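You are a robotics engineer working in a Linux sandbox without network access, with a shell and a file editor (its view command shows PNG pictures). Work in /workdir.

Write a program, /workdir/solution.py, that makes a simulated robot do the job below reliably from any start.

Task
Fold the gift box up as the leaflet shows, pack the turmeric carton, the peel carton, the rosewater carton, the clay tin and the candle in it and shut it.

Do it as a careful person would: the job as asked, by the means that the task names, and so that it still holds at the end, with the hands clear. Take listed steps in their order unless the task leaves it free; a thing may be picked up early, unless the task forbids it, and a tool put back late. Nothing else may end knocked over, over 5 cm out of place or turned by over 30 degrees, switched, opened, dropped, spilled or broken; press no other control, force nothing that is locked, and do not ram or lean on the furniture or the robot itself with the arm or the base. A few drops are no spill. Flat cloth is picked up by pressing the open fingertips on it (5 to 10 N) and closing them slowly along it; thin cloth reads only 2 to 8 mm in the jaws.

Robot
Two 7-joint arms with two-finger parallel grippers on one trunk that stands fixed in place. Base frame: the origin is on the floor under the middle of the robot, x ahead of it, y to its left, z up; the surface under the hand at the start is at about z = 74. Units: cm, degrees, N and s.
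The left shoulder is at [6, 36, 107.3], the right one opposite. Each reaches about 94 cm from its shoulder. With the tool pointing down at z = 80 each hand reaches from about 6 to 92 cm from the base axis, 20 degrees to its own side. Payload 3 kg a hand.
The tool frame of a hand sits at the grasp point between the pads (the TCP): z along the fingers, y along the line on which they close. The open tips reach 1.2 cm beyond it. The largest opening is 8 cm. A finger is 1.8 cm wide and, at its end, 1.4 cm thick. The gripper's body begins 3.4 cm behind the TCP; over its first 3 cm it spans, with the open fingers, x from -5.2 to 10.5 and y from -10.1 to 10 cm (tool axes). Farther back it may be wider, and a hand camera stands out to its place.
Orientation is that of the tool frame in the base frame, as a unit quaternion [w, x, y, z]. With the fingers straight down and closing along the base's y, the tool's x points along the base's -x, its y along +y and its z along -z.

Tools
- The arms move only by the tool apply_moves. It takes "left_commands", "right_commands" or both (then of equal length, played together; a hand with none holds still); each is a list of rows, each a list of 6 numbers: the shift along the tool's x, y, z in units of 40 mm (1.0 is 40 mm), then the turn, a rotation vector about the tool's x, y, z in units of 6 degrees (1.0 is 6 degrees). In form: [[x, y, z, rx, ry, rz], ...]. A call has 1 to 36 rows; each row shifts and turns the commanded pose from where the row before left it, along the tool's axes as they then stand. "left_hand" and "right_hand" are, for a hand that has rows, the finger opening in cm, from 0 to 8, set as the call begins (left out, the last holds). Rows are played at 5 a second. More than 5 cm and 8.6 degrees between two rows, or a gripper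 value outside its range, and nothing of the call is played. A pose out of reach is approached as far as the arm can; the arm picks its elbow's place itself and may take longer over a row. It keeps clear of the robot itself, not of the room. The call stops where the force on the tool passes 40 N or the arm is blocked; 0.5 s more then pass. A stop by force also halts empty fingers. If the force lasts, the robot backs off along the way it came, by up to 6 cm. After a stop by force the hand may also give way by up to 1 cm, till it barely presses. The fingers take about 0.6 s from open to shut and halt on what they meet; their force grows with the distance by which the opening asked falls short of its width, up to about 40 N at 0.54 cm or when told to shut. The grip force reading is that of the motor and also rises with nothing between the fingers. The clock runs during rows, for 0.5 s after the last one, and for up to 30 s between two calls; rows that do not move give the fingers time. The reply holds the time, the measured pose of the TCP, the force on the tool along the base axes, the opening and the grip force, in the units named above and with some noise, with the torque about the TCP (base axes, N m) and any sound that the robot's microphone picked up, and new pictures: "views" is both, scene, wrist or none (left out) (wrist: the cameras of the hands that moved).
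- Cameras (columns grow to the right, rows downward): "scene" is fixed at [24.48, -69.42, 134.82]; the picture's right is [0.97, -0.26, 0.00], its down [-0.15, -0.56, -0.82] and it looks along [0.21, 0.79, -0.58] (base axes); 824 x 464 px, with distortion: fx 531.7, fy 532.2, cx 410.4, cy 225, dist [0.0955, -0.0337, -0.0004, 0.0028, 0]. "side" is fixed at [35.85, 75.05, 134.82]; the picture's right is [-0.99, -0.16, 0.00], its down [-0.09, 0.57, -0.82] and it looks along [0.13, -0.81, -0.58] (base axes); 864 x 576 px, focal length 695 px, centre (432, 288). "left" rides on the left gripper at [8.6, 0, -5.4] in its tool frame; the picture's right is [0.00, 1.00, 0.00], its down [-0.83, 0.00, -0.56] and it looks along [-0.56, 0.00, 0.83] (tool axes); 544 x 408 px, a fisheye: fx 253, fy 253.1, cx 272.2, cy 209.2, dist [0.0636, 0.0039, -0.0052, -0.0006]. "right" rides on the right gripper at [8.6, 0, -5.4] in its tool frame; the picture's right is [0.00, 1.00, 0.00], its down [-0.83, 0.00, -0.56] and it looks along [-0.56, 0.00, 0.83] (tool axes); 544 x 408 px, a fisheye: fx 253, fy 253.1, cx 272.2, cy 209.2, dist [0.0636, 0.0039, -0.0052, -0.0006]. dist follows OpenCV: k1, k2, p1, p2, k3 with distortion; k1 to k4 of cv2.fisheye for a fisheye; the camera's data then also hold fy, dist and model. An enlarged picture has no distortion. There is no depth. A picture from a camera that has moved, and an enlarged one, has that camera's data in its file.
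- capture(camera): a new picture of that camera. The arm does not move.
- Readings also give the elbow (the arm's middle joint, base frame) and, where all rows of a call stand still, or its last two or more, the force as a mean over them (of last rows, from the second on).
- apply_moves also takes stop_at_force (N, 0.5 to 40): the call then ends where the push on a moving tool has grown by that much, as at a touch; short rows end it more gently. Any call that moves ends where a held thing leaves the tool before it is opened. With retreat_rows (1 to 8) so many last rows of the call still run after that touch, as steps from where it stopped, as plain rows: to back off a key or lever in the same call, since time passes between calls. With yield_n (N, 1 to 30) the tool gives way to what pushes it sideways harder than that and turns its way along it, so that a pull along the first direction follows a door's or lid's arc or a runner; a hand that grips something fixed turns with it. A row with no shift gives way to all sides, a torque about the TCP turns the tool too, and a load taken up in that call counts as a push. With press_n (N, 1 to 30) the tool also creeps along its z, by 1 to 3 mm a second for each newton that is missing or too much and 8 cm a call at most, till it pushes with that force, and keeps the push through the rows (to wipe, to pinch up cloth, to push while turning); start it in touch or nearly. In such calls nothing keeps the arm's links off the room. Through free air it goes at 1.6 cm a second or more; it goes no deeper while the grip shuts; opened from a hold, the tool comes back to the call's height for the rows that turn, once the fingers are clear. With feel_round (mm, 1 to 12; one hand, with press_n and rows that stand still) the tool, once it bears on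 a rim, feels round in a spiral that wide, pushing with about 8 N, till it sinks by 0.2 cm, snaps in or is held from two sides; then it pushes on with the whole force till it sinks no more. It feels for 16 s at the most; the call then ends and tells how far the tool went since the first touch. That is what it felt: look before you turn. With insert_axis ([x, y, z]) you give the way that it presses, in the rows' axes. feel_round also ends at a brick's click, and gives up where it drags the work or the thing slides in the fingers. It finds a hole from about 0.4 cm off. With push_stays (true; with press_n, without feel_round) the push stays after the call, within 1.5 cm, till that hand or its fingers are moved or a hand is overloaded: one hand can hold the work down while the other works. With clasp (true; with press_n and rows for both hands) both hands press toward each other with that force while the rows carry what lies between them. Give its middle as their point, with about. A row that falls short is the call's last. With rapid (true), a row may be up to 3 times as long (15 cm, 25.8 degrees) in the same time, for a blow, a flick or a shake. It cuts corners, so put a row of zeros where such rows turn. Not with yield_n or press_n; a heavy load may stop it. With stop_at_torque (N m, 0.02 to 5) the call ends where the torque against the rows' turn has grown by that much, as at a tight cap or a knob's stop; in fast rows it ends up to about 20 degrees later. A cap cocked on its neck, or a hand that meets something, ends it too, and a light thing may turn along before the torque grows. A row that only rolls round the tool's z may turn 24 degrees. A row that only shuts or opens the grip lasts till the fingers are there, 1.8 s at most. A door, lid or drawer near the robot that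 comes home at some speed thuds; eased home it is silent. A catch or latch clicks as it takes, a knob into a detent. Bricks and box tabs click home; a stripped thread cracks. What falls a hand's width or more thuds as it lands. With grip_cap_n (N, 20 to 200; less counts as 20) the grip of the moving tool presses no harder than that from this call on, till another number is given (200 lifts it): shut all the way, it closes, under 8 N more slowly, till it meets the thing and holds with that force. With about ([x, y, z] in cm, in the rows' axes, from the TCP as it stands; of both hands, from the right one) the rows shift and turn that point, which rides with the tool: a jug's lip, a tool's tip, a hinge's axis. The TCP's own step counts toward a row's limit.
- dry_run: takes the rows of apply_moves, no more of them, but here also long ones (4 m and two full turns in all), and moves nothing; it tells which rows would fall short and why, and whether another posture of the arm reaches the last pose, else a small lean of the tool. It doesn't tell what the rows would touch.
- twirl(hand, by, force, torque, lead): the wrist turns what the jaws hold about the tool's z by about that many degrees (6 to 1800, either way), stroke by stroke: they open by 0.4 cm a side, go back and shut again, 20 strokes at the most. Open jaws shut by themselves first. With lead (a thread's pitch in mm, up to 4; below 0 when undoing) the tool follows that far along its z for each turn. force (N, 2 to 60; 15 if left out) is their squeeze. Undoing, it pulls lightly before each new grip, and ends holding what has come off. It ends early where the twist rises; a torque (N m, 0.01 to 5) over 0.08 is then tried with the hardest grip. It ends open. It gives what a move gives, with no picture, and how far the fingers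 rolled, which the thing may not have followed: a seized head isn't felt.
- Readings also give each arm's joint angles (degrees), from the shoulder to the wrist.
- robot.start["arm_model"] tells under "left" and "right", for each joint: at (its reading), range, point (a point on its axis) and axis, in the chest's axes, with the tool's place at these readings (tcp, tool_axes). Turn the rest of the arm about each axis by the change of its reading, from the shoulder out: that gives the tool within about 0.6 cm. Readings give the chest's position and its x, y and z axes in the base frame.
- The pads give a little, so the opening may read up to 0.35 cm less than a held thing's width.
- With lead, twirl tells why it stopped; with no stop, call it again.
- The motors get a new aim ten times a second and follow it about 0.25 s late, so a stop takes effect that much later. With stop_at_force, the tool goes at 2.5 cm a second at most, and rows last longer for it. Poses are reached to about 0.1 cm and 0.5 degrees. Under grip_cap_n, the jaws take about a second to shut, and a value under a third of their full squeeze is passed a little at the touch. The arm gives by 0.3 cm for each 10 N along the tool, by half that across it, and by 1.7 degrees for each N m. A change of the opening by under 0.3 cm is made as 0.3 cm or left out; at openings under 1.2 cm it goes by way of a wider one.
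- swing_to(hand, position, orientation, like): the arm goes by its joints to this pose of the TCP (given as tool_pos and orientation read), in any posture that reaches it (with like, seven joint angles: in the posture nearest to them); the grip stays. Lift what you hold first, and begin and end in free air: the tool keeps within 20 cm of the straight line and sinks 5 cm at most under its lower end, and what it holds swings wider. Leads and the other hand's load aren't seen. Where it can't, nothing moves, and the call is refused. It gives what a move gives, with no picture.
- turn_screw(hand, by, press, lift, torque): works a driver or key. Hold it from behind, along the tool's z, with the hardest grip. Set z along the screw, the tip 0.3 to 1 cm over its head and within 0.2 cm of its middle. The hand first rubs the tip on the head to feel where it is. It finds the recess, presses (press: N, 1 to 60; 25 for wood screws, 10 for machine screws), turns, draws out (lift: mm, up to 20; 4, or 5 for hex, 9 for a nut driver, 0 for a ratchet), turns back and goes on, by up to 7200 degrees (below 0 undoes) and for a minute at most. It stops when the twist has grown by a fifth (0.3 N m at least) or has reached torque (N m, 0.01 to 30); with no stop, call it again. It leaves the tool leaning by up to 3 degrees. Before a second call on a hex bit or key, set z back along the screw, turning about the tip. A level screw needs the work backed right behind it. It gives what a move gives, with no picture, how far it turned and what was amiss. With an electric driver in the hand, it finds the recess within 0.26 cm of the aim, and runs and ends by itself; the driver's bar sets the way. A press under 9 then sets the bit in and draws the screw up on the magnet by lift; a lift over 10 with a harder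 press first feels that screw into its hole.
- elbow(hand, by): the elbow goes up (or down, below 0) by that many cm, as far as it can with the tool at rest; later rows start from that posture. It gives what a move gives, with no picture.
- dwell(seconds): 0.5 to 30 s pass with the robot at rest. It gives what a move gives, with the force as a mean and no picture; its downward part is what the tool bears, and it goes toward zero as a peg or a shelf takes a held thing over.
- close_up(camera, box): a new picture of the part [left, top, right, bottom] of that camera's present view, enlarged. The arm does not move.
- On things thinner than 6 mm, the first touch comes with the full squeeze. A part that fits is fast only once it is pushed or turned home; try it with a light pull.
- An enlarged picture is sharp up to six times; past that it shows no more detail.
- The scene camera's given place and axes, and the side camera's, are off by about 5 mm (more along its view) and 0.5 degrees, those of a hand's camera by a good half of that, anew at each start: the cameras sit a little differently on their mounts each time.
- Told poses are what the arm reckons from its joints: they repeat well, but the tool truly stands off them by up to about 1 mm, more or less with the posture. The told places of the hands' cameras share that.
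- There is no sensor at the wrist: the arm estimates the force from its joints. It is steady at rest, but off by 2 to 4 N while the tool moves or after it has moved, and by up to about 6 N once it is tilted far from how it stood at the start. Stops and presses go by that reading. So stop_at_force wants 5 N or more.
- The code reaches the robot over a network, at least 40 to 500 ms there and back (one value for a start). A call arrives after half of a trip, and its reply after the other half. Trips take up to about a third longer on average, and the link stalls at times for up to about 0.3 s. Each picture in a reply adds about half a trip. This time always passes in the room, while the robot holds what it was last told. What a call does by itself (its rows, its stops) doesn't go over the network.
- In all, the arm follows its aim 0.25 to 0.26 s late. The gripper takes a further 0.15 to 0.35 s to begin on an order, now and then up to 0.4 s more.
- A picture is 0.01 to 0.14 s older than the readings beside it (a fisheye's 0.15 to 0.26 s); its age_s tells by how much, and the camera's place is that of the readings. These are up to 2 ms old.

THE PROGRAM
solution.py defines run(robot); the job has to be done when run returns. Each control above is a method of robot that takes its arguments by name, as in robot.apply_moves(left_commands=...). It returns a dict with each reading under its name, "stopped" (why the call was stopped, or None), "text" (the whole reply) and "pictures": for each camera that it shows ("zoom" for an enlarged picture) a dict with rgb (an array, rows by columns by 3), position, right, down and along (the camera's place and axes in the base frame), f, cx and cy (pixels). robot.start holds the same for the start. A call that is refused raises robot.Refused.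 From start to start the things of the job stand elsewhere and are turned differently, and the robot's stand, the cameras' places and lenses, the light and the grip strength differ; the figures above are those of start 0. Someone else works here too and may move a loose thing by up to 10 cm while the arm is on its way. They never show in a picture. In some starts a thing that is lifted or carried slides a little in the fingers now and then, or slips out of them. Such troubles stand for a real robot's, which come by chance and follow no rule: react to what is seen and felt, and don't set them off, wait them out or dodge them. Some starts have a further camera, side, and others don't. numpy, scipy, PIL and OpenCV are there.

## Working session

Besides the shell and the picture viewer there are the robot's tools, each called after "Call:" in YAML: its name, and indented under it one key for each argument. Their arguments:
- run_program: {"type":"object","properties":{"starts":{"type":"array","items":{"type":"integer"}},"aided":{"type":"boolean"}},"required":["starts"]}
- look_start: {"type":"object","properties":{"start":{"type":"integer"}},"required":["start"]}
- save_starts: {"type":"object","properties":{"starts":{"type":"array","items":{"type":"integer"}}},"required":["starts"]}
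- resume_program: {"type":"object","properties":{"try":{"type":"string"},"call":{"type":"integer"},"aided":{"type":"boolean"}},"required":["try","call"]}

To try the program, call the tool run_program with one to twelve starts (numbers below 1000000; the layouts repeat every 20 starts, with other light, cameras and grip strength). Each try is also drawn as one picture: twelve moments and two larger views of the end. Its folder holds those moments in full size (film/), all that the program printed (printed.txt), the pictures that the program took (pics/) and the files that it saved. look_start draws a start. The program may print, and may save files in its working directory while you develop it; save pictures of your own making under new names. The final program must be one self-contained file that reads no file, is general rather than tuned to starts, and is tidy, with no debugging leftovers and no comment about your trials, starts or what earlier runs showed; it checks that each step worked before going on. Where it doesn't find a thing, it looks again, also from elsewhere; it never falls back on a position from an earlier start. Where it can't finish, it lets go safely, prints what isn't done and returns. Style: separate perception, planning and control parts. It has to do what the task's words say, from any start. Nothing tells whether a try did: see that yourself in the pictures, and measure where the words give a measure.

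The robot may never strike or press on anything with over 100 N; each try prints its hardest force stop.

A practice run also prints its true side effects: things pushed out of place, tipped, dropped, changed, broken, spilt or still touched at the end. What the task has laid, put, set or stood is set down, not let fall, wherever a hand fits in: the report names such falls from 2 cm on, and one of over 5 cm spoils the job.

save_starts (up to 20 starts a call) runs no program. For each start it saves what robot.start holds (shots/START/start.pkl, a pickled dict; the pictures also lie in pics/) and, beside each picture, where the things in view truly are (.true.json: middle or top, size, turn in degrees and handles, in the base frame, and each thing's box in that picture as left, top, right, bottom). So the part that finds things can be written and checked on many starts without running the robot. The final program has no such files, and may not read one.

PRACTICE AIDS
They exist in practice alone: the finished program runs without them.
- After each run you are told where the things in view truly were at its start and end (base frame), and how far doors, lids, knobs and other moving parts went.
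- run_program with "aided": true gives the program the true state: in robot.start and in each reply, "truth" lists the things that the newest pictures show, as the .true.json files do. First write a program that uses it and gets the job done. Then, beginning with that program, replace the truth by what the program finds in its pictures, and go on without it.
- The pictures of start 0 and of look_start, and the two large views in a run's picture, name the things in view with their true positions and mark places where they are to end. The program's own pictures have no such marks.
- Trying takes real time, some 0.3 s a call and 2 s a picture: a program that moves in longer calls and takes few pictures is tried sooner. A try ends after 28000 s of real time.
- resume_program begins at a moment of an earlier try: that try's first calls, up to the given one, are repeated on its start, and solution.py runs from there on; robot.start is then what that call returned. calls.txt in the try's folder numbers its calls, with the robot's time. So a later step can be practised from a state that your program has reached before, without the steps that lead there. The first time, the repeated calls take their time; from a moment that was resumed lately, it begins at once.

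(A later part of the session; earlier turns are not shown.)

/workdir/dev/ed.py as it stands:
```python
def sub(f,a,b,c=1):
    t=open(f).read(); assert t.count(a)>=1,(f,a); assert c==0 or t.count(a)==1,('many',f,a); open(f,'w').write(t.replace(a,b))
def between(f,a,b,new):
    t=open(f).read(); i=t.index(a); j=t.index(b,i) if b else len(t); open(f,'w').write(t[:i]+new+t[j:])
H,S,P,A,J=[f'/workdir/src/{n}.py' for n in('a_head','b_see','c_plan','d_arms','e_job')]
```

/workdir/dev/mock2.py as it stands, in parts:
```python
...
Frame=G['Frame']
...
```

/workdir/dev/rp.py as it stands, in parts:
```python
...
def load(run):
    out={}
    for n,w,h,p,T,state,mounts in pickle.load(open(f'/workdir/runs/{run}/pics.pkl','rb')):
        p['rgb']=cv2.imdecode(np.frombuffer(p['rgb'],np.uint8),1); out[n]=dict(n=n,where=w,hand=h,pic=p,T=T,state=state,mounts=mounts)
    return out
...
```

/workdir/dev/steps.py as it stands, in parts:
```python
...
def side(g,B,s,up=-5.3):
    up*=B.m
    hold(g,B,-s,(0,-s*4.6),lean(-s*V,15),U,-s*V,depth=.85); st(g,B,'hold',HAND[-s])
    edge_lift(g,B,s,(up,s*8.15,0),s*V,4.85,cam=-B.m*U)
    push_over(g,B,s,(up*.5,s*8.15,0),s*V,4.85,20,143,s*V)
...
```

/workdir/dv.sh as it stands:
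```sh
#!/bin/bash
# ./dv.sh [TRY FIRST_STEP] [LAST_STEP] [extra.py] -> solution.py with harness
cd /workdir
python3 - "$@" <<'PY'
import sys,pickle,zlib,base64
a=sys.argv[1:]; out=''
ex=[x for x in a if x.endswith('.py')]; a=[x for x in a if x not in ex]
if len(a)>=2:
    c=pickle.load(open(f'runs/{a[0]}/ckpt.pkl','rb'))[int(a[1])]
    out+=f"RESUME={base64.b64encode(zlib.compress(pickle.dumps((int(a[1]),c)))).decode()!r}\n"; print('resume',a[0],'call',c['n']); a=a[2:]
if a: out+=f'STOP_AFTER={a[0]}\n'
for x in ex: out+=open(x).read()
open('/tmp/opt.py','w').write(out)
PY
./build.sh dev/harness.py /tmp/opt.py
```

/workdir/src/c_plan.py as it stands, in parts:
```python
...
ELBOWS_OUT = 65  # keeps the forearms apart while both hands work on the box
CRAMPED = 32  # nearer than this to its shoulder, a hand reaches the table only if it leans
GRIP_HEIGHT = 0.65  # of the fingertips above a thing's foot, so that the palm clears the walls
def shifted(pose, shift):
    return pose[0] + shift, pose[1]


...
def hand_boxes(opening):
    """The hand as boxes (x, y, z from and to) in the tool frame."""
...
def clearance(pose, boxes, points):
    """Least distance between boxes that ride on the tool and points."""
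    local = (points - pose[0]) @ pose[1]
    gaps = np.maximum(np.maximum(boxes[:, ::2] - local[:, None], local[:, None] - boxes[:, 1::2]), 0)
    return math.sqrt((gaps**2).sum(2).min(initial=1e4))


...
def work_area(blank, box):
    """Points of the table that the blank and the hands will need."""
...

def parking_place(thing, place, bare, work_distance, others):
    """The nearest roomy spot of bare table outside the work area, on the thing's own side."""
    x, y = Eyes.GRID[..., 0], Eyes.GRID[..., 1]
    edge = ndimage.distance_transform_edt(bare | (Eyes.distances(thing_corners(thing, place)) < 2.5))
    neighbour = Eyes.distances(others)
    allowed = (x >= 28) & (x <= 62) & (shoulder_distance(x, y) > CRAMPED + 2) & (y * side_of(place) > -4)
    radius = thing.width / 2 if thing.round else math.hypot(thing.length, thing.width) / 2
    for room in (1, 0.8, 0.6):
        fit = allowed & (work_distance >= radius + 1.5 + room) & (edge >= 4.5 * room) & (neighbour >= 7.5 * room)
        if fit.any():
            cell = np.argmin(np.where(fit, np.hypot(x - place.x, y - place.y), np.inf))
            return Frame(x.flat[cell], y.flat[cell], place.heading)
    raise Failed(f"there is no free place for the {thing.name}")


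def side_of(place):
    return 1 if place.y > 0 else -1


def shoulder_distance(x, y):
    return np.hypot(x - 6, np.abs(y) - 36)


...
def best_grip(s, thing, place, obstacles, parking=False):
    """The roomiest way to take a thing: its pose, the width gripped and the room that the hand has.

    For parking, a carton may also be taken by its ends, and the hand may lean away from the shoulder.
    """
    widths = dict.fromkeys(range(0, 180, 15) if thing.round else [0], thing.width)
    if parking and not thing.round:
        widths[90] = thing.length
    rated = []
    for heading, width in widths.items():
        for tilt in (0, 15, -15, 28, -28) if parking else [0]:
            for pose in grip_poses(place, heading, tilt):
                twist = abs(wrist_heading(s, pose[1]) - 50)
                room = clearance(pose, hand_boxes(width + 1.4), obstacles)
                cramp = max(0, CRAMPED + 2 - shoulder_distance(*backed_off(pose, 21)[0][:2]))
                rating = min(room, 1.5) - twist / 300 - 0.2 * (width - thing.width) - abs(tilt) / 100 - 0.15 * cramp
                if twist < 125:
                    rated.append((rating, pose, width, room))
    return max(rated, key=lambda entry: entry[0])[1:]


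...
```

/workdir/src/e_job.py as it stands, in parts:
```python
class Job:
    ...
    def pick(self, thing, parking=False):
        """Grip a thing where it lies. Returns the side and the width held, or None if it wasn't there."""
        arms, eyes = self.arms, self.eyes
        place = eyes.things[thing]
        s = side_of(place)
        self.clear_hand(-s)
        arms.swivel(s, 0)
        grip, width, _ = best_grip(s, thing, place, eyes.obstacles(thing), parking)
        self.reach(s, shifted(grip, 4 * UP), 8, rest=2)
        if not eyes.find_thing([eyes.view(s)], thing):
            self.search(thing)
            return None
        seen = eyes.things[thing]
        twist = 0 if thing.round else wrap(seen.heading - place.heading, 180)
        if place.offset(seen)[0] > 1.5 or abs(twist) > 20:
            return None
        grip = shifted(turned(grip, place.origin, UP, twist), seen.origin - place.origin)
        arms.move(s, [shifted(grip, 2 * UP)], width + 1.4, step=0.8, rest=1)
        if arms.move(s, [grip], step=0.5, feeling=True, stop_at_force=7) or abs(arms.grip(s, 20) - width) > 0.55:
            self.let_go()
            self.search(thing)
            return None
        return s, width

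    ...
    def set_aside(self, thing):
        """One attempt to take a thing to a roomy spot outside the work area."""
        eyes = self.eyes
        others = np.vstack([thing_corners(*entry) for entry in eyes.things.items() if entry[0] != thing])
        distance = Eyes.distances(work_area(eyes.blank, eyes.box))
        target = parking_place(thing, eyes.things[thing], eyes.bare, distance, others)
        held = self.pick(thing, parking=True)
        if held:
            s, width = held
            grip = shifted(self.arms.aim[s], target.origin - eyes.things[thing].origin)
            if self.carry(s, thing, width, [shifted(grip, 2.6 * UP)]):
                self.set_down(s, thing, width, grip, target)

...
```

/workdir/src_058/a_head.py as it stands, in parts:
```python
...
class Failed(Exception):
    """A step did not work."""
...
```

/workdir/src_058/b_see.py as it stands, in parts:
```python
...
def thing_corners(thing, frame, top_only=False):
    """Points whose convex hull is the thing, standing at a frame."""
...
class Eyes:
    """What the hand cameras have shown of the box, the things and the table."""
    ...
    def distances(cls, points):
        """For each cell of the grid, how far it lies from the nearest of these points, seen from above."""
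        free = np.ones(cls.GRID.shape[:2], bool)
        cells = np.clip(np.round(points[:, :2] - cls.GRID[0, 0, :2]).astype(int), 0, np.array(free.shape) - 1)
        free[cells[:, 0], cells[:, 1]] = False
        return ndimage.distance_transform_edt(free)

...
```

```bash
cd /workdir && cat > /tmp/e2.py <<'E'
exec(open('/workdir/dev/ed.py').read())
sub(P,'CRAMPED = 32 ','CRAMPED = 33.5 ')
sub(P,'CRAMPED + 2 - shoulder','CRAMPED + 1 - shoulder')
between(P,'def parking_place(','def side_of(','''def parking_place(eyes, thing, grip):
    """The nearest roomy spot of bare table outside the work area, on the thing's own side."""
    place, obstacles, x, y = eyes.things[thing], eyes.obstacles(thing), Eyes.GRID[..., 0], Eyes.GRID[..., 1]
    work = Eyes.distances(work_area(eyes.blank, eyes.box))
    edge = ndimage.distance_transform_edt(eyes.bare | (Eyes.distances(thing_corners(thing, place)) < 2.5))
    neighbour = Eyes.distances(np.vstack([thing_corners(*entry) for entry in eyes.things.items() if entry[0] != thing]))
    allowed = (x >= 28) & (x <= 64) & (shoulder_distance(x, y) > CRAMPED + 1) & (y * side_of(place) > -4)
    radius = thing.width / 2 if thing.round else math.hypot(thing.length, thing.width) / 2
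    for room in (1, 0.8, 0.6):
        spots = Eyes.GRID[allowed & (work >= radius + 1.5 + room) & (edge >= 4.5 * room) & (neighbour >= 7.5 * room)]
        for spot in sorted(spots, key=lambda spot: np.linalg.norm(spot - place.origin)):
            if clearance(shifted(grip, spot - place.origin), hand_boxes(8), obstacles) > room:
                return Frame(*spot[:2], place.heading)
    raise Failed(f"there is no free place for the {thing.name}")


''')
between(J,'        others = np.vstack([thing_corners(*entry) for entry in eyes.things.items() if entry[0] != thing])','        held = self.pick(thing, parking=True)','''        place = eyes.things[thing]
        target = parking_place(eyes, thing, best_grip(side_of(place), thing, place, eyes.obstacles(thing), True)[0])
''')
E
python3 /tmp/e2.py; cat > dev/allmock.sh <<'E'
#!/bin/bash
cd /workdir; L=${@:-$(seq 0 19)}
for s in $L; do echo $s; done | xargs -P 2 -I{} sh -c 'python3 dev/mock2.py {} > /tmp/mock_{}.txt 2>&1'
for s in $L; do grep -v "The box is folded\|calls" /tmp/mock_$s.txt | sed 's/ carton//; s/    aside/ |/; s/Not done.*//' | tr '\n' ' ' | tr -s ' '| cut -c1-420; echo; done
E
chmod +x dev/allmock.sh; dev/allmock.sh; ./dv.sh
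```

```text
start 0 | peel 38 28 -> 40 28 | clay tin 29 -25 -> 41 -33 

start 1 | peel 33 26 -> 39 25 

start 2 | turmeric 32 10 -> 57 26 | peel 33 20 -> 40 29 | clay tin 40 -24 -> 41 -33 | candle 52 -22 -> 55 -31 

start 3 | turmeric 52 15 -> 62 20 | candle 56 -22 -> 55 -23 

start 4 | turmeric 55 16 -> 59 21 | clay tin 56 -21 -> 56 -24 | candle 32 -18 -> 38 -22 

start 5 | rosewater 30 16 -> 60 27 | clay tin 50 -20 -> 49 -23 | candle 62 -22 -> 61 -25 | peel 35 24 -> 39 24 

start 6 | turmeric 29 17 -> 50 19 | peel 64 6 -> 64 19 

start 7 | turmeric 45 10 -> 54 21 | rosewater 31 10 -> 64 19 TIGHT pick:1177<put_in<pack right [ 17. -4. -17. 167. -4. 17. -34.] 

start 8 | peel 43 24 -> 43 27 | rosewater 52 16 -> 54 27 | clay tin 48 -29 -> 48 -33 | candle 39 -21 -> 41 -40 | turmeric 29 23 -> 63 21 SING carry:1201<put_in<pack right 0.039 [ 91. 6. -55. 159. 17. 18. 38.] 

start 9 | rosewater 64 12 -> 64 19 | clay tin 29 -19 -> 41 -22 | turmeric 32 30 -> 40 30 | candle 34 -29 -> 40 -29 

start 10 | clay tin 30 -17 -> 41 -31 | rosewater 32 24 -> 39 24 

start 11 | clay tin 29 -12 -> 38 -22 | candle 52 -18 -> 52 -23 

start 12 | peel 34 10 -> 43 24 | rosewater 52 17 -> 53 20 | turmeric 32 24 -> 58 28 | candle 33 -39 -> 40 -42 

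start 13 | turmeric 36 18 -> 37 20 

start 14 (fake map) | turmeric 65 15 -> 64 19 THING push_over:1282<fold<fold_flap left peel 0.77 | clay tin 30 -24 -> 41 -37 

start 15 (fake map) Stopped: setting the rosewater aside: there is no free place for the rosewater carton. 

start 16 (fake map) | clay tin 42 -10 -> 42 -22 | candle 63 -19 -> 61 -25 | rosewater 33 36 -> 41 36 

start 17 | turmeric 26 17 -> 42 28 | clay tin 44 -16 -> 44 -22 TIGHT pick:1177<set_aside<put_in left [ 20. -4. 3. 167. -39. 39. -24.] | peel 32 30 -> 40 30 

start 18 (fake map) | rosewater 31 28 -> 39 25 | candle 31 -29 -> 39 -25 

start 19 (fake map) | peel 42 17 -> 41 20 | rosewater 28 13 -> 50 20 | candle 68 -19 -> 64 -26 
```

Call:
run_program:
  starts: [0,2,15,17,18]
  aided: true

```text
start 0: the program ran to its end; ended at 936 s after 397 calls; force stops 0; side effects: candle was let fall 3 cm into its place; picture: runs/059_start0/film.png
truly, at the start (base frame, cm): gift box middle [40.2, -0.8, 74.1], turned -72.0 degrees; turmeric carton middle [46.2, 22.1, 74.9], turned 153.0 degrees; gift box inside top [40.4, -0.7, 74.3], turned -72.0 degrees; peel carton middle [37.5, 28.2, 74.9], turned -155.0 degrees; rosewater carton middle [64.0, 24.2, 74.9], turned -172.0 degrees; clay tin middle [29.1, -24.7, 74.8], turned 159.0 degrees; candle middle [38.3, -23.6, 74.8], turned -138.0 degrees; gift box left lid wing middle [55.7, 14.3, 74.1], turned to 0.0 degrees (shut 90.0, open 0.0); gift box left back ear middle [46.2, 12.3, 74.1], turned to 0.0 degrees (shut 90.0, open 0.0); gift box right back ear middle [52.8, -7.8, 74.1], turned to 0.0 degrees (shut 90.0, open 0.0); gift box lid middle [58.4, 5.2, 74.1], turned to 0.0 degrees (shut 90.0, open 0.0); gift box right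 side middle [43.5, -10.8, 74.1], turned to -0.0 degrees (shut 90.0, open 0.0); gift box left side middle [36.9, 9.2, 74.1], turned to -0.0 degrees (shut 90.0, open 0.0); gift box lid flap middle [66.8, 7.9, 74.1], turned to 0.0 degrees (shut 90.0, open 0.0); gift box back wall middle [49.6, 2.3, 74.1], turned to -0.0 degrees (shut 90.0, open 0.0); gift box right lid wing middle [61.6, -3.8, 74.1], turned to 0.0 degrees (shut 90.0, open 0.0)
truly, at the end (base frame, cm): gift box middle [45.0, 2.0, 74.1], turned -108.0 degrees; turmeric carton middle [43.5, 5.7, 75.2], turned 162.0 degrees; gift box inside top [45.2, 2.0, 74.3], turned -108.0 degrees; peel carton middle [49.2, 3.9, 75.2], turned 162.0 degrees; rosewater carton middle [44.7, -1.0, 75.2], turned 72.0 degrees; clay tin middle [41.1, 0.4, 75.1], turned 90.0 degrees; candle middle [38.3, -15.6, 74.8], turned 116.0 degrees; gift box right side middle [42.5, -5.8, 76.6], turned to 88.8 degrees (shut 90.0, open 0.0); gift box right front ear middle [36.7, -0.8, 76.6], turned to 89.6 degrees (shut 90.0, open 0.0); gift box right back ear middle [50.3, -5.5, 76.6], turned to 85.4 degrees (shut 90.0, open 0.0); gift box right lid wing middle [57.8, -10.2, 82.9], turned to 90.5 degrees (shut 90.0, open 0.0); gift box wall top middle [38.3, 4.2, 79.0], turned to 80.6 degrees (shut 90.0, open 0.0); gift box inner wall middle [38.6, 4.1, 76.7], turned to 98.4 degrees (shut 90.0, open 0.0); gift box front wall middle [38.0, 4.3, 76.6], turned to 89.5 degrees (shut 90.0, open 0.0); gift box back wall middle [53.9, -0.8, 75.6], turned to 37.5 degrees (shut 90.0, open 0.0); gift box left side middle [47.6, 9.8, 76.6], turned to 88.8 degrees (shut 90.0, open 0.0)
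truly, parts that move: gift box left lid wing turns from 90 (shut) to 0 (open) degrees: 0 at the start, 0 to 160.2 on the way, 94.6 at the end; gift box left back ear turns from 90 (shut) to 0 (open) degrees: 0 at the start, -38.1 to 146.9 on the way, 84.5 at the end; gift box right back ear turns from 90 (shut) to 0 (open) degrees: 0 at the start, -37.7 to 147.6 on the way, 85.4 at the end; gift box lid turns from 90 (shut) to 0 (open) degrees: 0 at the start, -0.2 to 11.2 on the way, -0.1 at the end; gift box right side turns from 90 (shut) to 0 (open) degrees: -0 at the start, -0 to 149 on the way, 88.8 at the end; gift box left side turns from 90 (shut) to 0 (open) degrees: -0 at the start, -0 to 149.1 on the way, 88.8 at the end; gift box lid flap turns from 90 (shut) to 0 (open) degrees: 0 at the start, 0 to 104.7 on the way, 57 at the end; gift box back wall turns from 90 (shut) to 0 (open) degrees: -0 at the start, -0.5 to 38.4 on the way, 37.5 at the end
  [330] let go: the box does not look as it should
  [343] let go: the box does not look as it should
  [354] let go: the box does not look as it should
  [364] let go: the box does not look as it should
  [375] let go: the box does not look as it should
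  [384] let go: the box does not look as it should
  [395] let go: the box does not look as it should
  [396] let go: packing the candle: the box does not look as it should
Stopped: packing the candle: the box does not look as it should. Not done: pack the candle; look at the packed box; shut the lid; take the hands away
calls 397 time 936.3

start 2: the program ran to its end; ended at 1097 s after 430 calls; force stops 0; side effects: none; picture: runs/059_start2/film.png
truly, at the start (base frame, cm): gift box middle [51.6, -3.4, 74.1], turned 102.0 degrees; turmeric carton middle [31.6, 9.7, 74.9], turned 36.0 degrees; gift box inside top [51.4, -3.4, 74.3], turned 102.0 degrees; peel carton middle [32.9, 19.5, 74.9], turned -126.0 degrees; rosewater carton middle [47.5, 27.4, 74.9], turned 63.0 degrees; clay tin middle [40.5, -24.0, 74.8], turned 122.0 degrees; candle middle [52.4, -22.4, 74.8], turned -10.0 degrees; gift box left back ear middle [44.2, -15.7, 74.1], turned to 0.0 degrees (shut 90.0, open 0.0); gift box left side middle [53.8, -13.7, 74.1], turned to -0.0 degrees (shut 90.0, open 0.0); gift box back wall middle [42.0, -5.4, 74.1], turned to -0.0 degrees (shut 90.0, open 0.0); gift box left lid wing middle [34.6, -16.7, 74.1], turned to 0.0 degrees (shut 90.0, open 0.0); gift box left front ear middle [63.6, -11.6, 74.1], turned to -0.0 degrees (shut 90.0, open 0.0); gift box right side middle [49.4, 7.0, 74.1], turned to -0.0 degrees (shut 90.0, open 0.0); gift box right front ear middle [59.2, 9.0, 74.1], turned to -0.0 degrees (shut 90.0, open 0.0); gift box lid middle [32.9, -7.4, 74.1], turned to 0.0 degrees (shut 90.0, open 0.0); gift box right back ear middle [39.8, 4.9, 74.1], turned to 0.0 degrees (shut 90.0, open 0.0)
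truly, at the end (base frame, cm): gift box middle [45.0, 2.0, 74.1], turned -108.0 degrees; turmeric carton middle [43.4, 5.8, 75.2], turned -18.0 degrees; gift box inside top [45.2, 1.9, 74.3], turned -108.0 degrees; peel carton middle [49.2, 3.9, 75.2], turned -18.0 degrees; clay tin middle [41.0, 0.3, 75.1], turned 57.0 degrees; candle middle [48.2, -2.0, 75.1], turned -78.0 degrees; gift box left lid wing middle [47.7, 9.1, 77.4], turned to 92.7 degrees (shut 90.0, open 0.0); gift box left side middle [47.5, 9.8, 76.6], turned to 89.0 degrees (shut 90.0, open 0.0); gift box left front ear middle [39.8, 9.2, 76.6], turned to 89.6 degrees (shut 90.0, open 0.0); gift box right lid wing middle [43.0, -5.4, 77.4], turned to 92.9 degrees (shut 90.0, open 0.0); gift box right back ear middle [50.1, -5.4, 76.6], turned to 89.4 degrees (shut 90.0, open 0.0); gift box right side middle [42.5, -5.8, 76.6], turned to 89.0 degrees (shut 90.0, open 0.0); gift box wall top middle [38.2, 4.2, 79.0], turned to 81.9 degrees (shut 90.0, open 0.0); gift box lid middle [45.7, 1.8, 79.2], turned to 90.3 degrees (shut 90.0, open 0.0); gift box left back ear middle [53.4, 5.0, 76.6], turned to 89.4 degrees (shut 90.0, open 0.0); gift box lid flap middle [39.0, 3.9, 77.6], turned to 88.8 degrees (shut 90.0, open 0.0)
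truly, parts that move: gift box left back ear turns from 90 (shut) to 0 (open) degrees: 0 at the start, -40.4 to 147.2 on the way, 89.4 at the end; gift box left side turns from 90 (shut) to 0 (open) degrees: -0 at the start, -0 to 149.6 on the way, 89 at the end; gift box back wall turns from 90 (shut) to 0 (open) degrees: -0 at the start, -0.5 to 38.6 on the way, 37.7 at the end; gift box left lid wing turns from 90 (shut) to 0 (open) degrees: 0 at the start, 0 to 158.7 on the way, 92.7 at the end; gift box left front ear turns from 90 (shut) to 0 (open) degrees: -0 at the start, -40.5 to 150.2 on the way, 89.6 at the end; gift box right side turns from 90 (shut) to 0 (open) degrees: -0 at the start, -0 to 149.9 on the way, 89 at the end; gift box right front ear turns from 90 (shut) to 0 (open) degrees: -0 at the start, -41.6 to 149.4 on the way, 89.6 at the end; gift box lid turns from 90 (shut) to 0 (open) degrees: 0 at the start, -0.2 to 90.3 on the way, 90.3 at the end
  [365] let go: a move was cut short (stopped in row 7 (left hand): the held thing left the tool; the commanded pose is now the measured one)
The box is folded, packed and shut.
calls 430 time 1096.6

start 15: the program ran to its end; ended at 156 s after 74 calls; force stops 1, the hardest at 49 N; side effects: kit box lid is still touched; picture: runs/059_start15/film.png
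truly, at the start (base frame, cm): gift box middle [54.1, 1.0, 74.1], turned 79.0 degrees; turmeric carton middle [29.7, 27.7, 74.9], turned 86.0 degrees; gift box inside top [53.9, 1.0, 74.3], turned 79.0 degrees; peel carton middle [59.2, 26.0, 74.9], turned 116.0 degrees; rosewater carton middle [40.0, 21.5, 74.9], turned 74.0 degrees; clay tin middle [30.7, -30.5, 74.8], turned -60.0 degrees; candle middle [58.5, -23.5, 74.8], turned -62.0 degrees; gift box right side middle [56.2, 11.4, 74.1], turned to -0.0 degrees (shut 90.0, open 0.0); gift box right back ear middle [46.6, 13.3, 74.1], turned to 0.0 degrees (shut 90.0, open 0.0); gift box left front ear middle [61.8, -11.3, 74.1], turned to -0.0 degrees (shut 90.0, open 0.0); gift box left side middle [52.0, -9.4, 74.1], turned to -0.0 degrees (shut 90.0, open 0.0); gift box right front ear middle [66.0, 9.4, 74.1], turned to -0.0 degrees (shut 90.0, open 0.0); gift box right lid wing middle [36.9, 14.1, 74.1], turned to 0.0 degrees (shut 90.0, open 0.0); gift box left back ear middle [42.5, -7.4, 74.1], turned to 0.0 degrees (shut 90.0, open 0.0); gift box back wall middle [44.5, 2.9, 74.1], turned to -0.0 degrees (shut 90.0, open 0.0); gift box front wall middle [63.7, -0.9, 74.1], turned to -0.0 degrees (shut 90.0, open 0.0)
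truly, at the end (base frame, cm): gift box middle [39.4, -5.2, 74.2], turned -55.0 degrees; turmeric carton middle [29.7, 27.7, 74.9], turned 86.0 degrees; gift box inside top [39.5, -5.1, 74.3], turned -55.0 degrees; peel carton middle [59.2, 26.0, 74.9], turned 116.0 degrees; rosewater carton middle [41.1, 31.0, 74.9], turned 74.0 degrees; clay tin middle [30.7, -30.5, 74.8], turned -60.0 degrees; candle middle [60.2, -25.8, 74.8], turned -62.0 degrees; gift box lid middle [55.2, 5.6, 74.1], turned to 0.0 degrees (shut 90.0, open 0.0); gift box right lid wing middle [60.8, -2.0, 74.2], turned to 0.1 degrees (shut 90.0, open 0.0); gift box lid flap middle [62.4, 10.6, 74.2], turned to 0.1 degrees (shut 90.0, open 0.0); gift box wall top middle [29.0, -12.3, 74.2], turned to 0.1 degrees (shut 90.0, open 0.0); gift box front wall middle [31.3, -10.8, 74.2], turned to -0.0 degrees (shut 90.0, open 0.0); gift box inner wall middle [26.8, -13.8, 74.2], turned to -0.0 degrees (shut 90.0, open 0.0); gift box back wall middle [47.5, 0.4, 74.1], turned to -0.0 degrees (shut 90.0, open 0.0); gift box left lid wing middle [50.0, 13.7, 74.2], turned to 0.1 degrees (shut 90.0, open 0.0); gift box left front ear middle [25.2, -2.2, 74.2], turned to 0.1 degrees (shut 90.0, open 0.0)
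truly, parts that move: gift box right side turns from 90 (shut) to 0 (open) degrees: -0 at the start, -0 to -0 on the way, -0 at the end; gift box right back ear turns from 90 (shut) to 0 (open) degrees: 0 at the start, 0 to 0 on the way, 0 at the end; gift box left front ear turns from 90 (shut) to 0 (open) degrees: -0 at the start, -0 to 0.1 on the way, 0.1 at the end; gift box left side turns from 90 (shut) to 0 (open) degrees: -0 at the start, -0 to -0 on the way, 0 at the end; gift box right front ear turns from 90 (shut) to 0 (open) degrees: -0 at the start, -0 to -0 on the way, 0 at the end; gift box right lid wing turns from 90 (shut) to 0 (open) degrees: 0 at the start, 0 to 0.1 on the way, 0.1 at the end; gift box left back ear turns from 90 (shut) to 0 (open) degrees: 0 at the start, 0 to 0 on the way, 0 at the end; gift box back wall turns from 90 (shut) to 0 (open) degrees: -0 at the start, -0.1 to -0 on the way, -0 at the end
  [72] let go: a move was cut short (right hand out of reach, approached as far as the arm can: row 1 (row 1: the arm would meet the robot's body; short by 0.7 cm and 0.0 degrees))
Stopped: a move was cut short (right hand out of reach, approached as far as the arm can: row 1 (row 1: the arm would meet the robot's body; short by 0.7 cm and 0.0 degrees)). Not done: lay the blank ready; fold the sides up; fold the ears in; roll and lock the front wall; draw the box nearer; fold the wings; fold the back wall and the flap; set the box ready for packing; pack the turmeric carton; pack the peel carton; pack the rosewater carton; pack the clay tin; pack the candle; look at the packed box; shut the lid; take the hands away
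calls 74 time 156.1

start 17: the program ran to its end; ended at 986 s after 411 calls; force stops 1, the hardest at 41 N; side effects: none; picture: runs/059_start17/film.png
truly, at the start (base frame, cm): gift box middle [43.4, 4.7, 74.1], turned -124.0 degrees; turmeric carton middle [26.0, 17.1, 74.9], turned -137.0 degrees; gift box inside top [43.5, 4.6, 74.3], turned -124.0 degrees; peel carton middle [32.1, 30.0, 74.9], turned 98.0 degrees; rosewater carton middle [58.2, 23.2, 74.9], turned 151.0 degrees; clay tin middle [44.2, -16.4, 74.8], turned 165.0 degrees; candle middle [59.4, -25.9, 74.8], turned 177.0 degrees; gift box right lid wing middle [54.0, -14.1, 74.1], turned to 0.0 degrees (shut 90.0, open 0.0); gift box right back ear middle [45.5, -9.5, 74.1], turned to 0.0 degrees (shut 90.0, open 0.0); gift box left front ear middle [41.1, 19.1, 74.1], turned to -0.0 degrees (shut 90.0, open 0.0); gift box left side middle [49.4, 13.4, 74.1], turned to -0.0 degrees (shut 90.0, open 0.0); gift box lid middle [59.1, -6.1, 74.1], turned to 0.0 degrees (shut 90.0, open 0.0); gift box lid flap middle [66.4, -11.1, 74.1], turned to 0.0 degrees (shut 90.0, open 0.0); gift box back wall middle [51.5, -0.9, 74.1], turned to -0.0 degrees (shut 90.0, open 0.0); gift box left back ear middle [57.4, 7.9, 74.1], turned to 0.0 degrees (shut 90.0, open 0.0); gift box right side middle [37.4, -4.0, 74.1], turned to -0.0 degrees (shut 90.0, open 0.0)
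truly, at the end (base frame, cm): gift box middle [45.1, 2.1, 74.1], turned -108.0 degrees; turmeric carton middle [43.4, 5.7, 75.2], turned 162.0 degrees; gift box inside top [45.2, 2.0, 74.3], turned -108.0 degrees; peel carton middle [49.2, 3.8, 75.2], turned 162.0 degrees; rosewater carton middle [44.6, -1.0, 75.2], turned 72.0 degrees; clay tin middle [41.1, 0.3, 75.1], turned 94.0 degrees; gift box left lid wing middle [47.8, 9.2, 77.4], turned to 92.4 degrees (shut 90.0, open 0.0); gift box left side middle [47.6, 9.9, 76.6], turned to 89.8 degrees (shut 90.0, open 0.0); gift box left front ear middle [39.9, 9.3, 76.6], turned to 89.6 degrees (shut 90.0, open 0.0); gift box right lid wing middle [43.1, -5.3, 77.4], turned to 92.9 degrees (shut 90.0, open 0.0); gift box right back ear middle [50.1, -5.3, 76.6], turned to 89.4 degrees (shut 90.0, open 0.0); gift box right side middle [42.5, -5.7, 76.6], turned to 89.0 degrees (shut 90.0, open 0.0); gift box wall top middle [38.3, 4.3, 79.0], turned to 81.3 degrees (shut 90.0, open 0.0); gift box lid middle [45.7, 1.9, 79.2], turned to 90.9 degrees (shut 90.0, open 0.0); gift box left back ear middle [53.5, 5.1, 76.6], turned to 89.4 degrees (shut 90.0, open 0.0); gift box lid flap middle [39.1, 4.0, 77.4], turned to 88.4 degrees (shut 90.0, open 0.0)
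truly, parts that move: gift box right lid wing turns from 90 (shut) to 0 (open) degrees: 0 at the start, 0 to 159.9 on the way, 92.9 at the end; gift box right back ear turns from 90 (shut) to 0 (open) degrees: 0 at the start, -32.8 to 147.9 on the way, 89.4 at the end; gift box left front ear turns from 90 (shut) to 0 (open) degrees: -0 at the start, -40.5 to 148.9 on the way, 89.6 at the end; gift box left side turns from 90 (shut) to 0 (open) degrees: -0 at the start, -0 to 149.7 on the way, 89.8 at the end; gift box lid turns from 90 (shut) to 0 (open) degrees: 0 at the start, -0.2 to 90.9 on the way, 90.9 at the end; gift box lid flap turns from 90 (shut) to 0 (open) degrees: 0 at the start, 0 to 104.7 on the way, 88.4 at the end; gift box back wall turns from 90 (shut) to 0 (open) degrees: -0 at the start, -0.1 to 38.8 on the way, 38 at the end; gift box left back ear turns from 90 (shut) to 0 (open) degrees: 0 at the start, -40.4 to 146.7 on the way, 89.4 at the end
  [178] let go: the tabs did not go into their slots
  [194] let go: a move was cut short (stopped in row 3 (right hand): the force on the tool passed its limit at 41 N (the readings are from after the stop); the commanded pose is now the measured one)
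The box is folded, packed and shut.
calls 411 time 985.6

start 18: the program ran to its end; ended at 55 s after 26 calls; force stops 0; side effects: none; picture: runs/059_start18/film.png
truly, at the start (base frame, cm): gift box middle [47.5, 2.9, 74.1], turned -124.0 degrees; turmeric carton middle [45.3, 32.9, 74.9], turned -78.0 degrees; gift box inside top [47.6, 2.8, 74.3], turned -124.0 degrees; peel carton middle [63.1, 17.7, 74.9], turned -126.0 degrees; rosewater carton middle [31.4, 27.5, 74.9], turned 1.0 degrees; clay tin middle [53.8, -29.4, 74.8], turned -17.0 degrees; candle middle [31.2, -29.0, 74.8], turned -106.0 degrees; gift box right lid wing middle [58.2, -15.9, 74.1], turned to 0.0 degrees (shut 90.0, open 0.0); gift box right back ear middle [49.6, -11.3, 74.1], turned to 0.0 degrees (shut 90.0, open 0.0); gift box lid middle [63.3, -7.9, 74.1], turned to 0.0 degrees (shut 90.0, open 0.0); gift box lid flap middle [70.6, -12.9, 74.1], turned to 0.0 degrees (shut 90.0, open 0.0); gift box back wall middle [55.6, -2.7, 74.1], turned to -0.0 degrees (shut 90.0, open 0.0); gift box right side middle [41.5, -5.8, 74.1], turned to -0.0 degrees (shut 90.0, open 0.0); gift box left lid wing middle [68.9, -0.2, 74.1], turned to 0.0 degrees (shut 90.0, open 0.0); gift box left back ear middle [61.5, 6.1, 74.1], turned to 0.0 degrees (shut 90.0, open 0.0); gift box left front ear middle [45.2, 17.2, 74.1], turned to -0.0 degrees (shut 90.0, open 0.0)
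truly, at the end (base frame, cm): gift box middle [38.9, -1.7, 74.2], turned -95.0 degrees; turmeric carton middle [45.3, 32.9, 74.9], turned -78.0 degrees; gift box inside top [39.1, -1.8, 74.3], turned -95.0 degrees; peel carton middle [63.1, 17.7, 74.9], turned -126.0 degrees; rosewater carton middle [31.4, 27.5, 74.9], turned 1.0 degrees; clay tin middle [53.8, -29.4, 74.8], turned -17.0 degrees; candle middle [31.2, -29.0, 74.8], turned -106.0 degrees; gift box left front ear middle [29.9, 9.7, 74.2], turned to 0.0 degrees (shut 90.0, open 0.0); gift box right lid wing middle [57.4, -13.0, 74.2], turned to 0.0 degrees (shut 90.0, open 0.0); gift box wall top middle [26.4, -0.6, 74.2], turned to 0.0 degrees (shut 90.0, open 0.0); gift box right back ear middle [47.7, -13.1, 74.2], turned to 0.0 degrees (shut 90.0, open 0.0); gift box front wall middle [29.1, -0.9, 74.2], turned to -0.0 degrees (shut 90.0, open 0.0); gift box inner wall middle [23.7, -0.4, 74.2], turned to -0.0 degrees (shut 90.0, open 0.0); gift box left side middle [39.9, 8.8, 74.2], turned to 0.0 degrees (shut 90.0, open 0.0); gift box lid middle [58.0, -3.5, 74.1], turned to 0.0 degrees (shut 90.0, open 0.0); gift box back wall middle [48.7, -2.6, 74.2], turned to -0.0 degrees (shut 90.0, open 0.0)
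truly, parts that move: gift box right lid wing turns from 90 (shut) to 0 (open) degrees: 0 at the start, 0 to 0 on the way, 0 at the end; gift box right back ear turns from 90 (shut) to 0 (open) degrees: 0 at the start, 0 to 0 on the way, 0 at the end; gift box lid turns from 90 (shut) to 0 (open) degrees: 0 at the start, 0 to 0 on the way, 0 at the end; gift box lid flap turns from 90 (shut) to 0 (open) degrees: 0 at the start, 0 to 0 on the way, 0 at the end; gift box back wall turns from 90 (shut) to 0 (open) degrees: -0 at the start, -0 to -0 on the way, -0 at the end; gift box right side turns from 90 (shut) to 0 (open) degrees: -0 at the start, -0 to -0 on the way, -0 at the end; gift box left lid wing turns from 90 (shut) to 0 (open) degrees: 0 at the start, 0 to 0 on the way, 0 at the end; gift box left back ear turns from 90 (shut) to 0 (open) degrees: 0 at the start, 0 to 0 on the way, 0 at the end
  [24] let go: a move was cut short (stopped in row 1 (left hand): the arm was blocked (arm near the robot's body); the commanded pose is now the measured one)
Stopped: a move was cut short (stopped in row 1 (left hand): the arm was blocked (arm near the robot's body); the commanded pose is now the measured one). Not done: lay the blank ready; fold the sides up; fold the ears in; roll and lock the front wall; draw the box nearer; fold the wings; fold the back wall and the flap; set the box ready for packing; pack the turmeric carton; pack the peel carton; pack the rosewater carton; pack the clay tin; pack the candle; look at the packed box; shut the lid; take the hands away
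calls 26 time 54.9
```

```bash
cd /workdir; ./lg 059_start18 12 26 | cut -c1-260; cat > dev/jt.py <<'E'
import pickle,sys
run,a,b=sys.argv[1],int(sys.argv[2]),int(sys.argv[3])
for n,name,w,k,r in pickle.load(open(f'/workdir/runs/{run}/calls.pkl','rb')):
    if a<=n<=b and 'right_joint angles' in r:
        print(n,w[:22],*[f"{h[0].upper()} {[round(x) for x in r[h+'_tool_pos']]} q{[round(x) for x in r[h+'_joint angles']]}" for h in('left','right')])
E
python3 dev/jt.py 059_start18 12 26 | tr -d ','; ./lg 059_start15 60 74 | cut -c1-260;  python3 dev/jt.py 059_start15 40 74 | tr -d ','
```

```text
[13 23s] swivel:1014 L t(-9.96 6.66 23.80) e(-.02 -.03 0) F(1 1 -1) o7.99 |
[14 27s] swivel:1014 R t(5.73 -16.57 23.80) e(.01 -.04 0) F(-1 -0 0) o7.99 |
[15 32s] place_blank:1148 L t(-11.55 1.67 7.19) e(.01 0 -.01) F(1 0 1) o0.0 R t(18.24 -4.08 7.22) e(-.05 .05 .02) F(0 -1 -0) o0.0 |
[16 33s] place_blank:1148 L t(-10.53 .07 3.22) e(-.02 -.02 .02) F(-0 0 2) o0.0 R t(15.48 .03 3.21) e(-.02 .03 .01) F(1 -0 0) o0.0 |
   STAYED True .0s misfit 052
[18 35s] place_blank:1148 L t(-10.48 .06 .49) e(.02 -.03 .29) F(-2 3 10) o0.0 R t(15.51 .03 .50) e(.02 .03 .30) F(-0 -1 6) o0.0 |
[19 43s] place_blank:1148 L t(-11.15 -2.44 .49) e(-.01 .03 .30) F(1 3 7) o0.0 R t(14.73 .88 .52) e(.11 0 .32) F(4 -4 7) o0.0 | box(39.2 -1.7 74.1)y-6t0
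[20 44s] place_blank:1148 L t(-11.18 -2.53 .51) e(.01 .11 .31) F(2 4 8) o0.0 R t(14.73 .72 .49) e(.15 -.02 .29) F(3 -4 6) o0.0 | box(39.0 -1.7 74.2)y-5t0
[21 45s] place_blank:1148 L t(-11.08 -2.63 2.25) e(.01 0 .05) F(1 1 0) o0.0 R t(14.58 .74 2.16) e(-.11 0 -.04) F(1 -1 -1) o0.0 |
[22 50s] place_blank:1148 L t(-12.38 11.43 7.26) e(-.06 0 .06) F(-0 -1 -0) o0.0 R t(15.39 -7.69 7.18) e(-.03 .05 -.02) F(-1 1 -0) o0.0 |
[23 50s] look_at_box:1061 L t(-12.40 11.44 7.26) e(-16.11 -4.48 -14.57) F(0 -1 0) o2.9 R t(15.38 -7.73 7.20) e(8.93 7.74 -14.63) F(-1 0 0) o6.08 | stops so far: 1 stopped in row 1 (left hand): the arm was blocked (arm near the rob
[24 51s] look_at_box:1063 L t(-12.42 11.41 7.27) e(-15.46 -12.39 -23.56) F(-1 -1 1) o7.96 R t(15.38 -7.74 7.18) e(8.55 11.79 -23.65) F(-0 -1 0) o7.97 | stops so far: 2 stopped in row 1 (left hand): the arm was blocked (arm near th
   LETGO Failed("a move was cut short (stopped in row 1 (left hand): the arm was blocked (arm near the robot's body)
[25 52s] let_go:1076 L t(-12.41 11.42 7.27) e(.11 -1.02 -4.89) F(-0 -1 1) o7.96 | stops so far: 3 stopped in row 5 (left hand): the arm was blocked (arm near the robot's body)
[26 55s] let_go:1076 R t(15.44 -8.78 12.03) e(-.04 0 -.04) F(-0 -1 -1) o7.97 | stops so far: 3
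13 swivel:1014<spread_elb L [43 14 99] q[-69 56 106 142 -57 73 -17] R [43 -14 99] q[22 -14 8 147 2 46 -61]
14 swivel:1014<spread_elb L [43 14 99] q[-69 56 106 142 -57 73 -17] R [43 -14 99] q[-69 56 106 142 -57 73 -18]
15 place_blank:1148 L [39 11 82] q[-58 59 75 150 -85 44 -4] R [60 -11 82] q[-44 70 71 114 -72 55 -29]
16 place_blank:1148 L [39 9 78] q[-49 63 67 145 -92 43 1] R [60 -6 78] q[-34 74 67 108 -75 53 -25]
18 place_blank:1148 L [39 9 76] q[-46 65 63 143 -96 42 3] R [60 -6 76] q[-33 76 64 106 -76 50 -25]
19 place_blank:1148 L [28 -3 76] q[-26 71 66 141 -103 50 27] R [54 -3 76] q[-32 74 64 115 -81 48 -14]
20 place_blank:1148 L [28 -3 76] q[-25 71 66 141 -103 50 27] R [54 -3 76] q[-32 74 64 115 -81 48 -14]
21 place_blank:1148 L [28 -3 77] q[-26 70 68 142 -100 50 27] R [53 -2 77] q[-33 72 66 116 -80 49 -14]
22 place_blank:1148 L [28 11 82] q[-37 10 71 171 -30 -1 -26] R [54 -11 82] q[-49 66 72 126 -75 51 -22]
23 look_at_box:1061<place L [28 11 82] q[-37 10 71 171 -30 -1 -26] R [54 -11 82] q[-49 66 72 127 -75 51 -22]
24 look_at_box:1063<place L [28 11 82] q[-37 10 71 171 -30 -1 -26] R [54 -11 82] q[-49 66 72 127 -75 51 -22]
25 let_go:1076<_lg L [28 11 82] q[-37 10 71 171 -30 -1 -26] R [54 -11 82] q[-49 66 72 127 -75 51 -22]
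26 let_go:1076<_lg L [28 11 82] q[-37 10 71 171 -30 -1 -26] R [54 -12 87] q[-54 63 78 129 -69 54 -24]
[60 126s] look_at_box:1061 L t(19.92 1.95 21.81) e(-.05 .04 -.02) F(1 -1 -3) o8.0 R t(-11.20 -1.91 21.78) e(.10 .01 -.05) F(-2 3 -1) o8.0 |
   SEE .1s box(43.1 -8.6 82.6) err(-.15 -.06)-.4 misfit 000
[63 132s] place_blank:1148 L t(19.24 .19 7.18) e(-.02 -.05 -.02) F(0 -1 -1) o0.0 R t(-9.80 0 7.14) e(.13 0 -.06) F(-0 1 1) o0.0 |
[64 134s] place_blank:1148 L t(16.07 -.15 3.17) e(0 .01 -.03) F(1 -1 -0) o0.0 R t(-9.81 -.01 3.14) e(.12 -.01 -.06) F(-2 1 1) o0.0 |
   STAYED True .0s misfit 014
[66 136s] place_blank:1148 L t(16.12 -.20 .50) e(.05 -.04 .30) F(1 2 8) o0.0 R t(-9.85 -.04 .51) e(.08 -.04 .31) F(-3 2 12) o0.0 |
[67 144s] place_blank:1148 L t(15.71 -3.64 .49) e(.11 0 .30) F(3 5 9) o0.0 R t(-9.49 3.10 .48) e(-.03 -.06 .29) F(-4 -9 12) o0.0 | box(39.0 -5.1 74.2)y41t0
[68 145s] place_blank:1148 L t(15.56 -4.21 .50) e(.15 -.03 .31) F(4 3 8) o0.0 R t(-9.44 3.51 .49) e(-.03 -.05 .30) F(-6 -7 9) o0.0 | box(38.7 -4.3 74.2)y35t0
[69 147s] place_blank:1148 L t(15.37 -4.20 2.12) e(-.04 -.02 -.08) F(-0 -0 -1) o0.0 R t(-9.39 3.65 2.12) e(.02 .08 -.08) F(-2 -0 -3) o0.0 |
[70 149s] place_blank:1148 L t(20.93 3.66 7.18) e(-.01 -.06 -.02) F(1 -0 -0) o0.0 R t(-11.68 .41 7.10) e(.01 .11 -.10) F(-1 -2 -1) o0.0 |
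[71 150s] look_at_box:1061 L t(20.96 3.66 7.82) e(8.36 -8.08 -14.01) F(1 -0 -1) o8.0 R t(-11.68 .41 7.10) e(-6.21 14.48 -14.73) F(-1 -2 -1) o7.98 | right hand out of reach, approached as far as the arm can: row 1 (row 1: the arm w
[72 151s] look_at_box:1063 L t(20.96 3.66 7.82) e(1.68 -14.64 -23.01) F(1 -0 -1) o8.0 R t(-11.69 .41 7.10) e(-6.02 17.74 -23.73) F(-1 -2 -1) o7.98 | right hand out of reach, approached as far as the arm can: row 1 (row 1: the arm 
   LETGO Failed("a move was cut short (right hand out of reach, approached as far as the arm can: row 1 (row 1: the arm would meet the robot's body; short by .7 cm and .0 degrees))")
[73 154s] let_go:1076 L t(20.61 -3.13 .57) e(-.83 -8.70 -12.16) F(0 -1 1) o8.0 | box(39.4 -5.2 74.2)y35t0 stopped in row 14 (left hand): passed its limit at 49 N
[74 156s] let_go:1076 R t(-11.75 1.56 7.10) e(.61 .87 -4.89) F(-2 -1 0) o7.98 | right hand out of reach, approached as far as the arm can: row 5 (row 5: the arm would meet the robot's body; short by 1.0 cm and .0 degrees)
40 place_blank:1148 L [36 11 82] q[-60 64 76 154 -90 49 0] R [61 -11 82] q[-44 75 74 112 -75 59 -28]
41 place_blank:1148 L [36 5 78] q[-44 69 69 145 -96 49 9] R [61 -1 78] q[-28 80 70 101 -78 58 -22]
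43 place_blank:1148 L [36 5 76] q[-41 70 65 143 -100 48 11] R [61 -1 76] q[-27 81 67 99 -80 55 -22]
44 place_blank:1148 L [37 9 76] q[-49 68 64 146 -100 45 4] R [52 -13 76] q[-50 73 65 128 -87 49 -18]
45 place_blank:1148 L [39 9 76] q[-49 69 64 143 -97 45 1] R [46 -16 76] q[-59 70 65 139 -92 47 -15]
46 place_blank:1148 L [39 9 77] q[-50 67 67 144 -94 46 0] R [46 -16 77] q[-60 68 67 140 -89 47 -16]
47 place_blank:1148 L [39 11 82] q[-58 64 76 148 -86 48 -5] R [46 -16 82] q[-65 66 75 143 -82 51 -18]
48 look_at_box:1061<place L [45 12 97] q[-68 64 99 142 -63 63 -18] R [45 -20 97] q[-83 65 102 148 -61 64 -28]
51 place_blank:1148 L [38 11 82] q[-59 63 75 150 -87 47 -4] R [55 -13 82] q[-51 69 73 125 -76 53 -24]
52 place_blank:1148 L [39 11 82] q[-59 62 76 150 -86 48 -4] R [55 -13 82] q[-51 69 73 125 -76 53 -24]
53 place_blank:1148 L [39 7 78] q[-47 66 68 144 -92 46 2] R [55 -13 78] q[-49 71 68 123 -80 50 -24]
55 place_blank:1148 L [39 7 76] q[-44 68 64 142 -96 45 4] R [55 -13 76] q[-47 73 65 122 -82 49 -23]
56 place_blank:1148 L [47 9 76] q[-46 70 64 132 -88 46 -10] R [40 -16 76] q[-60 65 63 148 -97 43 -6]
57 place_blank:1148 L [48 9 76] q[-44 70 64 130 -87 46 -11] R [38 -15 76] q[-59 64 63 150 -100 43 -3]
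58 place_blank:1148 L [48 9 77] q[-46 69 66 131 -86 48 -11] R [37 -15 77] q[-61 63 66 152 -96 43 -4]
59 place_blank:1148 L [48 11 82] q[-53 66 74 135 -79 50 -15] R [37 -15 82] q[-68 60 76 155 -87 46 -8]
60 look_at_box:1061<place L [44 12 97] q[-69 62 100 144 -62 62 -17] R [44 -20 97] q[-85 64 103 150 -60 63 -28]
63 place_blank:1148 L [45 11 82] q[-55 64 74 140 -81 48 -12] R [42 -18 82] q[-71 61 75 151 -83 46 -17]
64 place_blank:1148 L [45 8 78] q[-46 66 67 135 -86 46 -7] R [42 -18 78] q[-66 63 68 148 -90 44 -14]
66 place_blank:1148 L [45 8 76] q[-43 69 64 133 -90 45 -6] R [42 -18 76] q[-63 65 63 146 -94 43 -13]
67 place_blank:1148 L [53 3 76] q[-33 74 65 116 -83 49 -13] R [30 -9 76] q[-50 69 64 154 -108 49 15]
68 place_blank:1148 L [54 1 76] q[-31 75 65 114 -82 50 -14] R [29 -7 76] q[-46 71 64 153 -108 50 18]
69 place_blank:1148 L [54 1 77] q[-32 74 67 115 -81 51 -14] R [29 -7 77] q[-48 70 67 154 -106 50 18]
70 place_blank:1148 L [54 11 82] q[-49 68 73 126 -76 53 -21] R [29 -11 82] q[-60 57 77 162 -94 43 10]
71 look_at_box:1061<place L [54 11 83] q[-50 68 74 126 -76 53 -21] R [29 -11 82] q[-60 57 77 162 -94 43 10]
72 look_at_box:1063<place L [54 11 83] q[-50 68 74 126 -76 53 -21] R [29 -11 82] q[-60 57 77 162 -94 43 10]
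73 let_go:1076<_lg L [58 4 76] q[-35 78 65 110 -80 47 -22] R [29 -11 82] q[-60 57 77 162 -94 43 10]
74 let_go:1076<_lg L [58 4 76] q[-35 78 65 110 -80 47 -22] R [29 -11 82] q[-60 57 77 162 -94 43 10]
```

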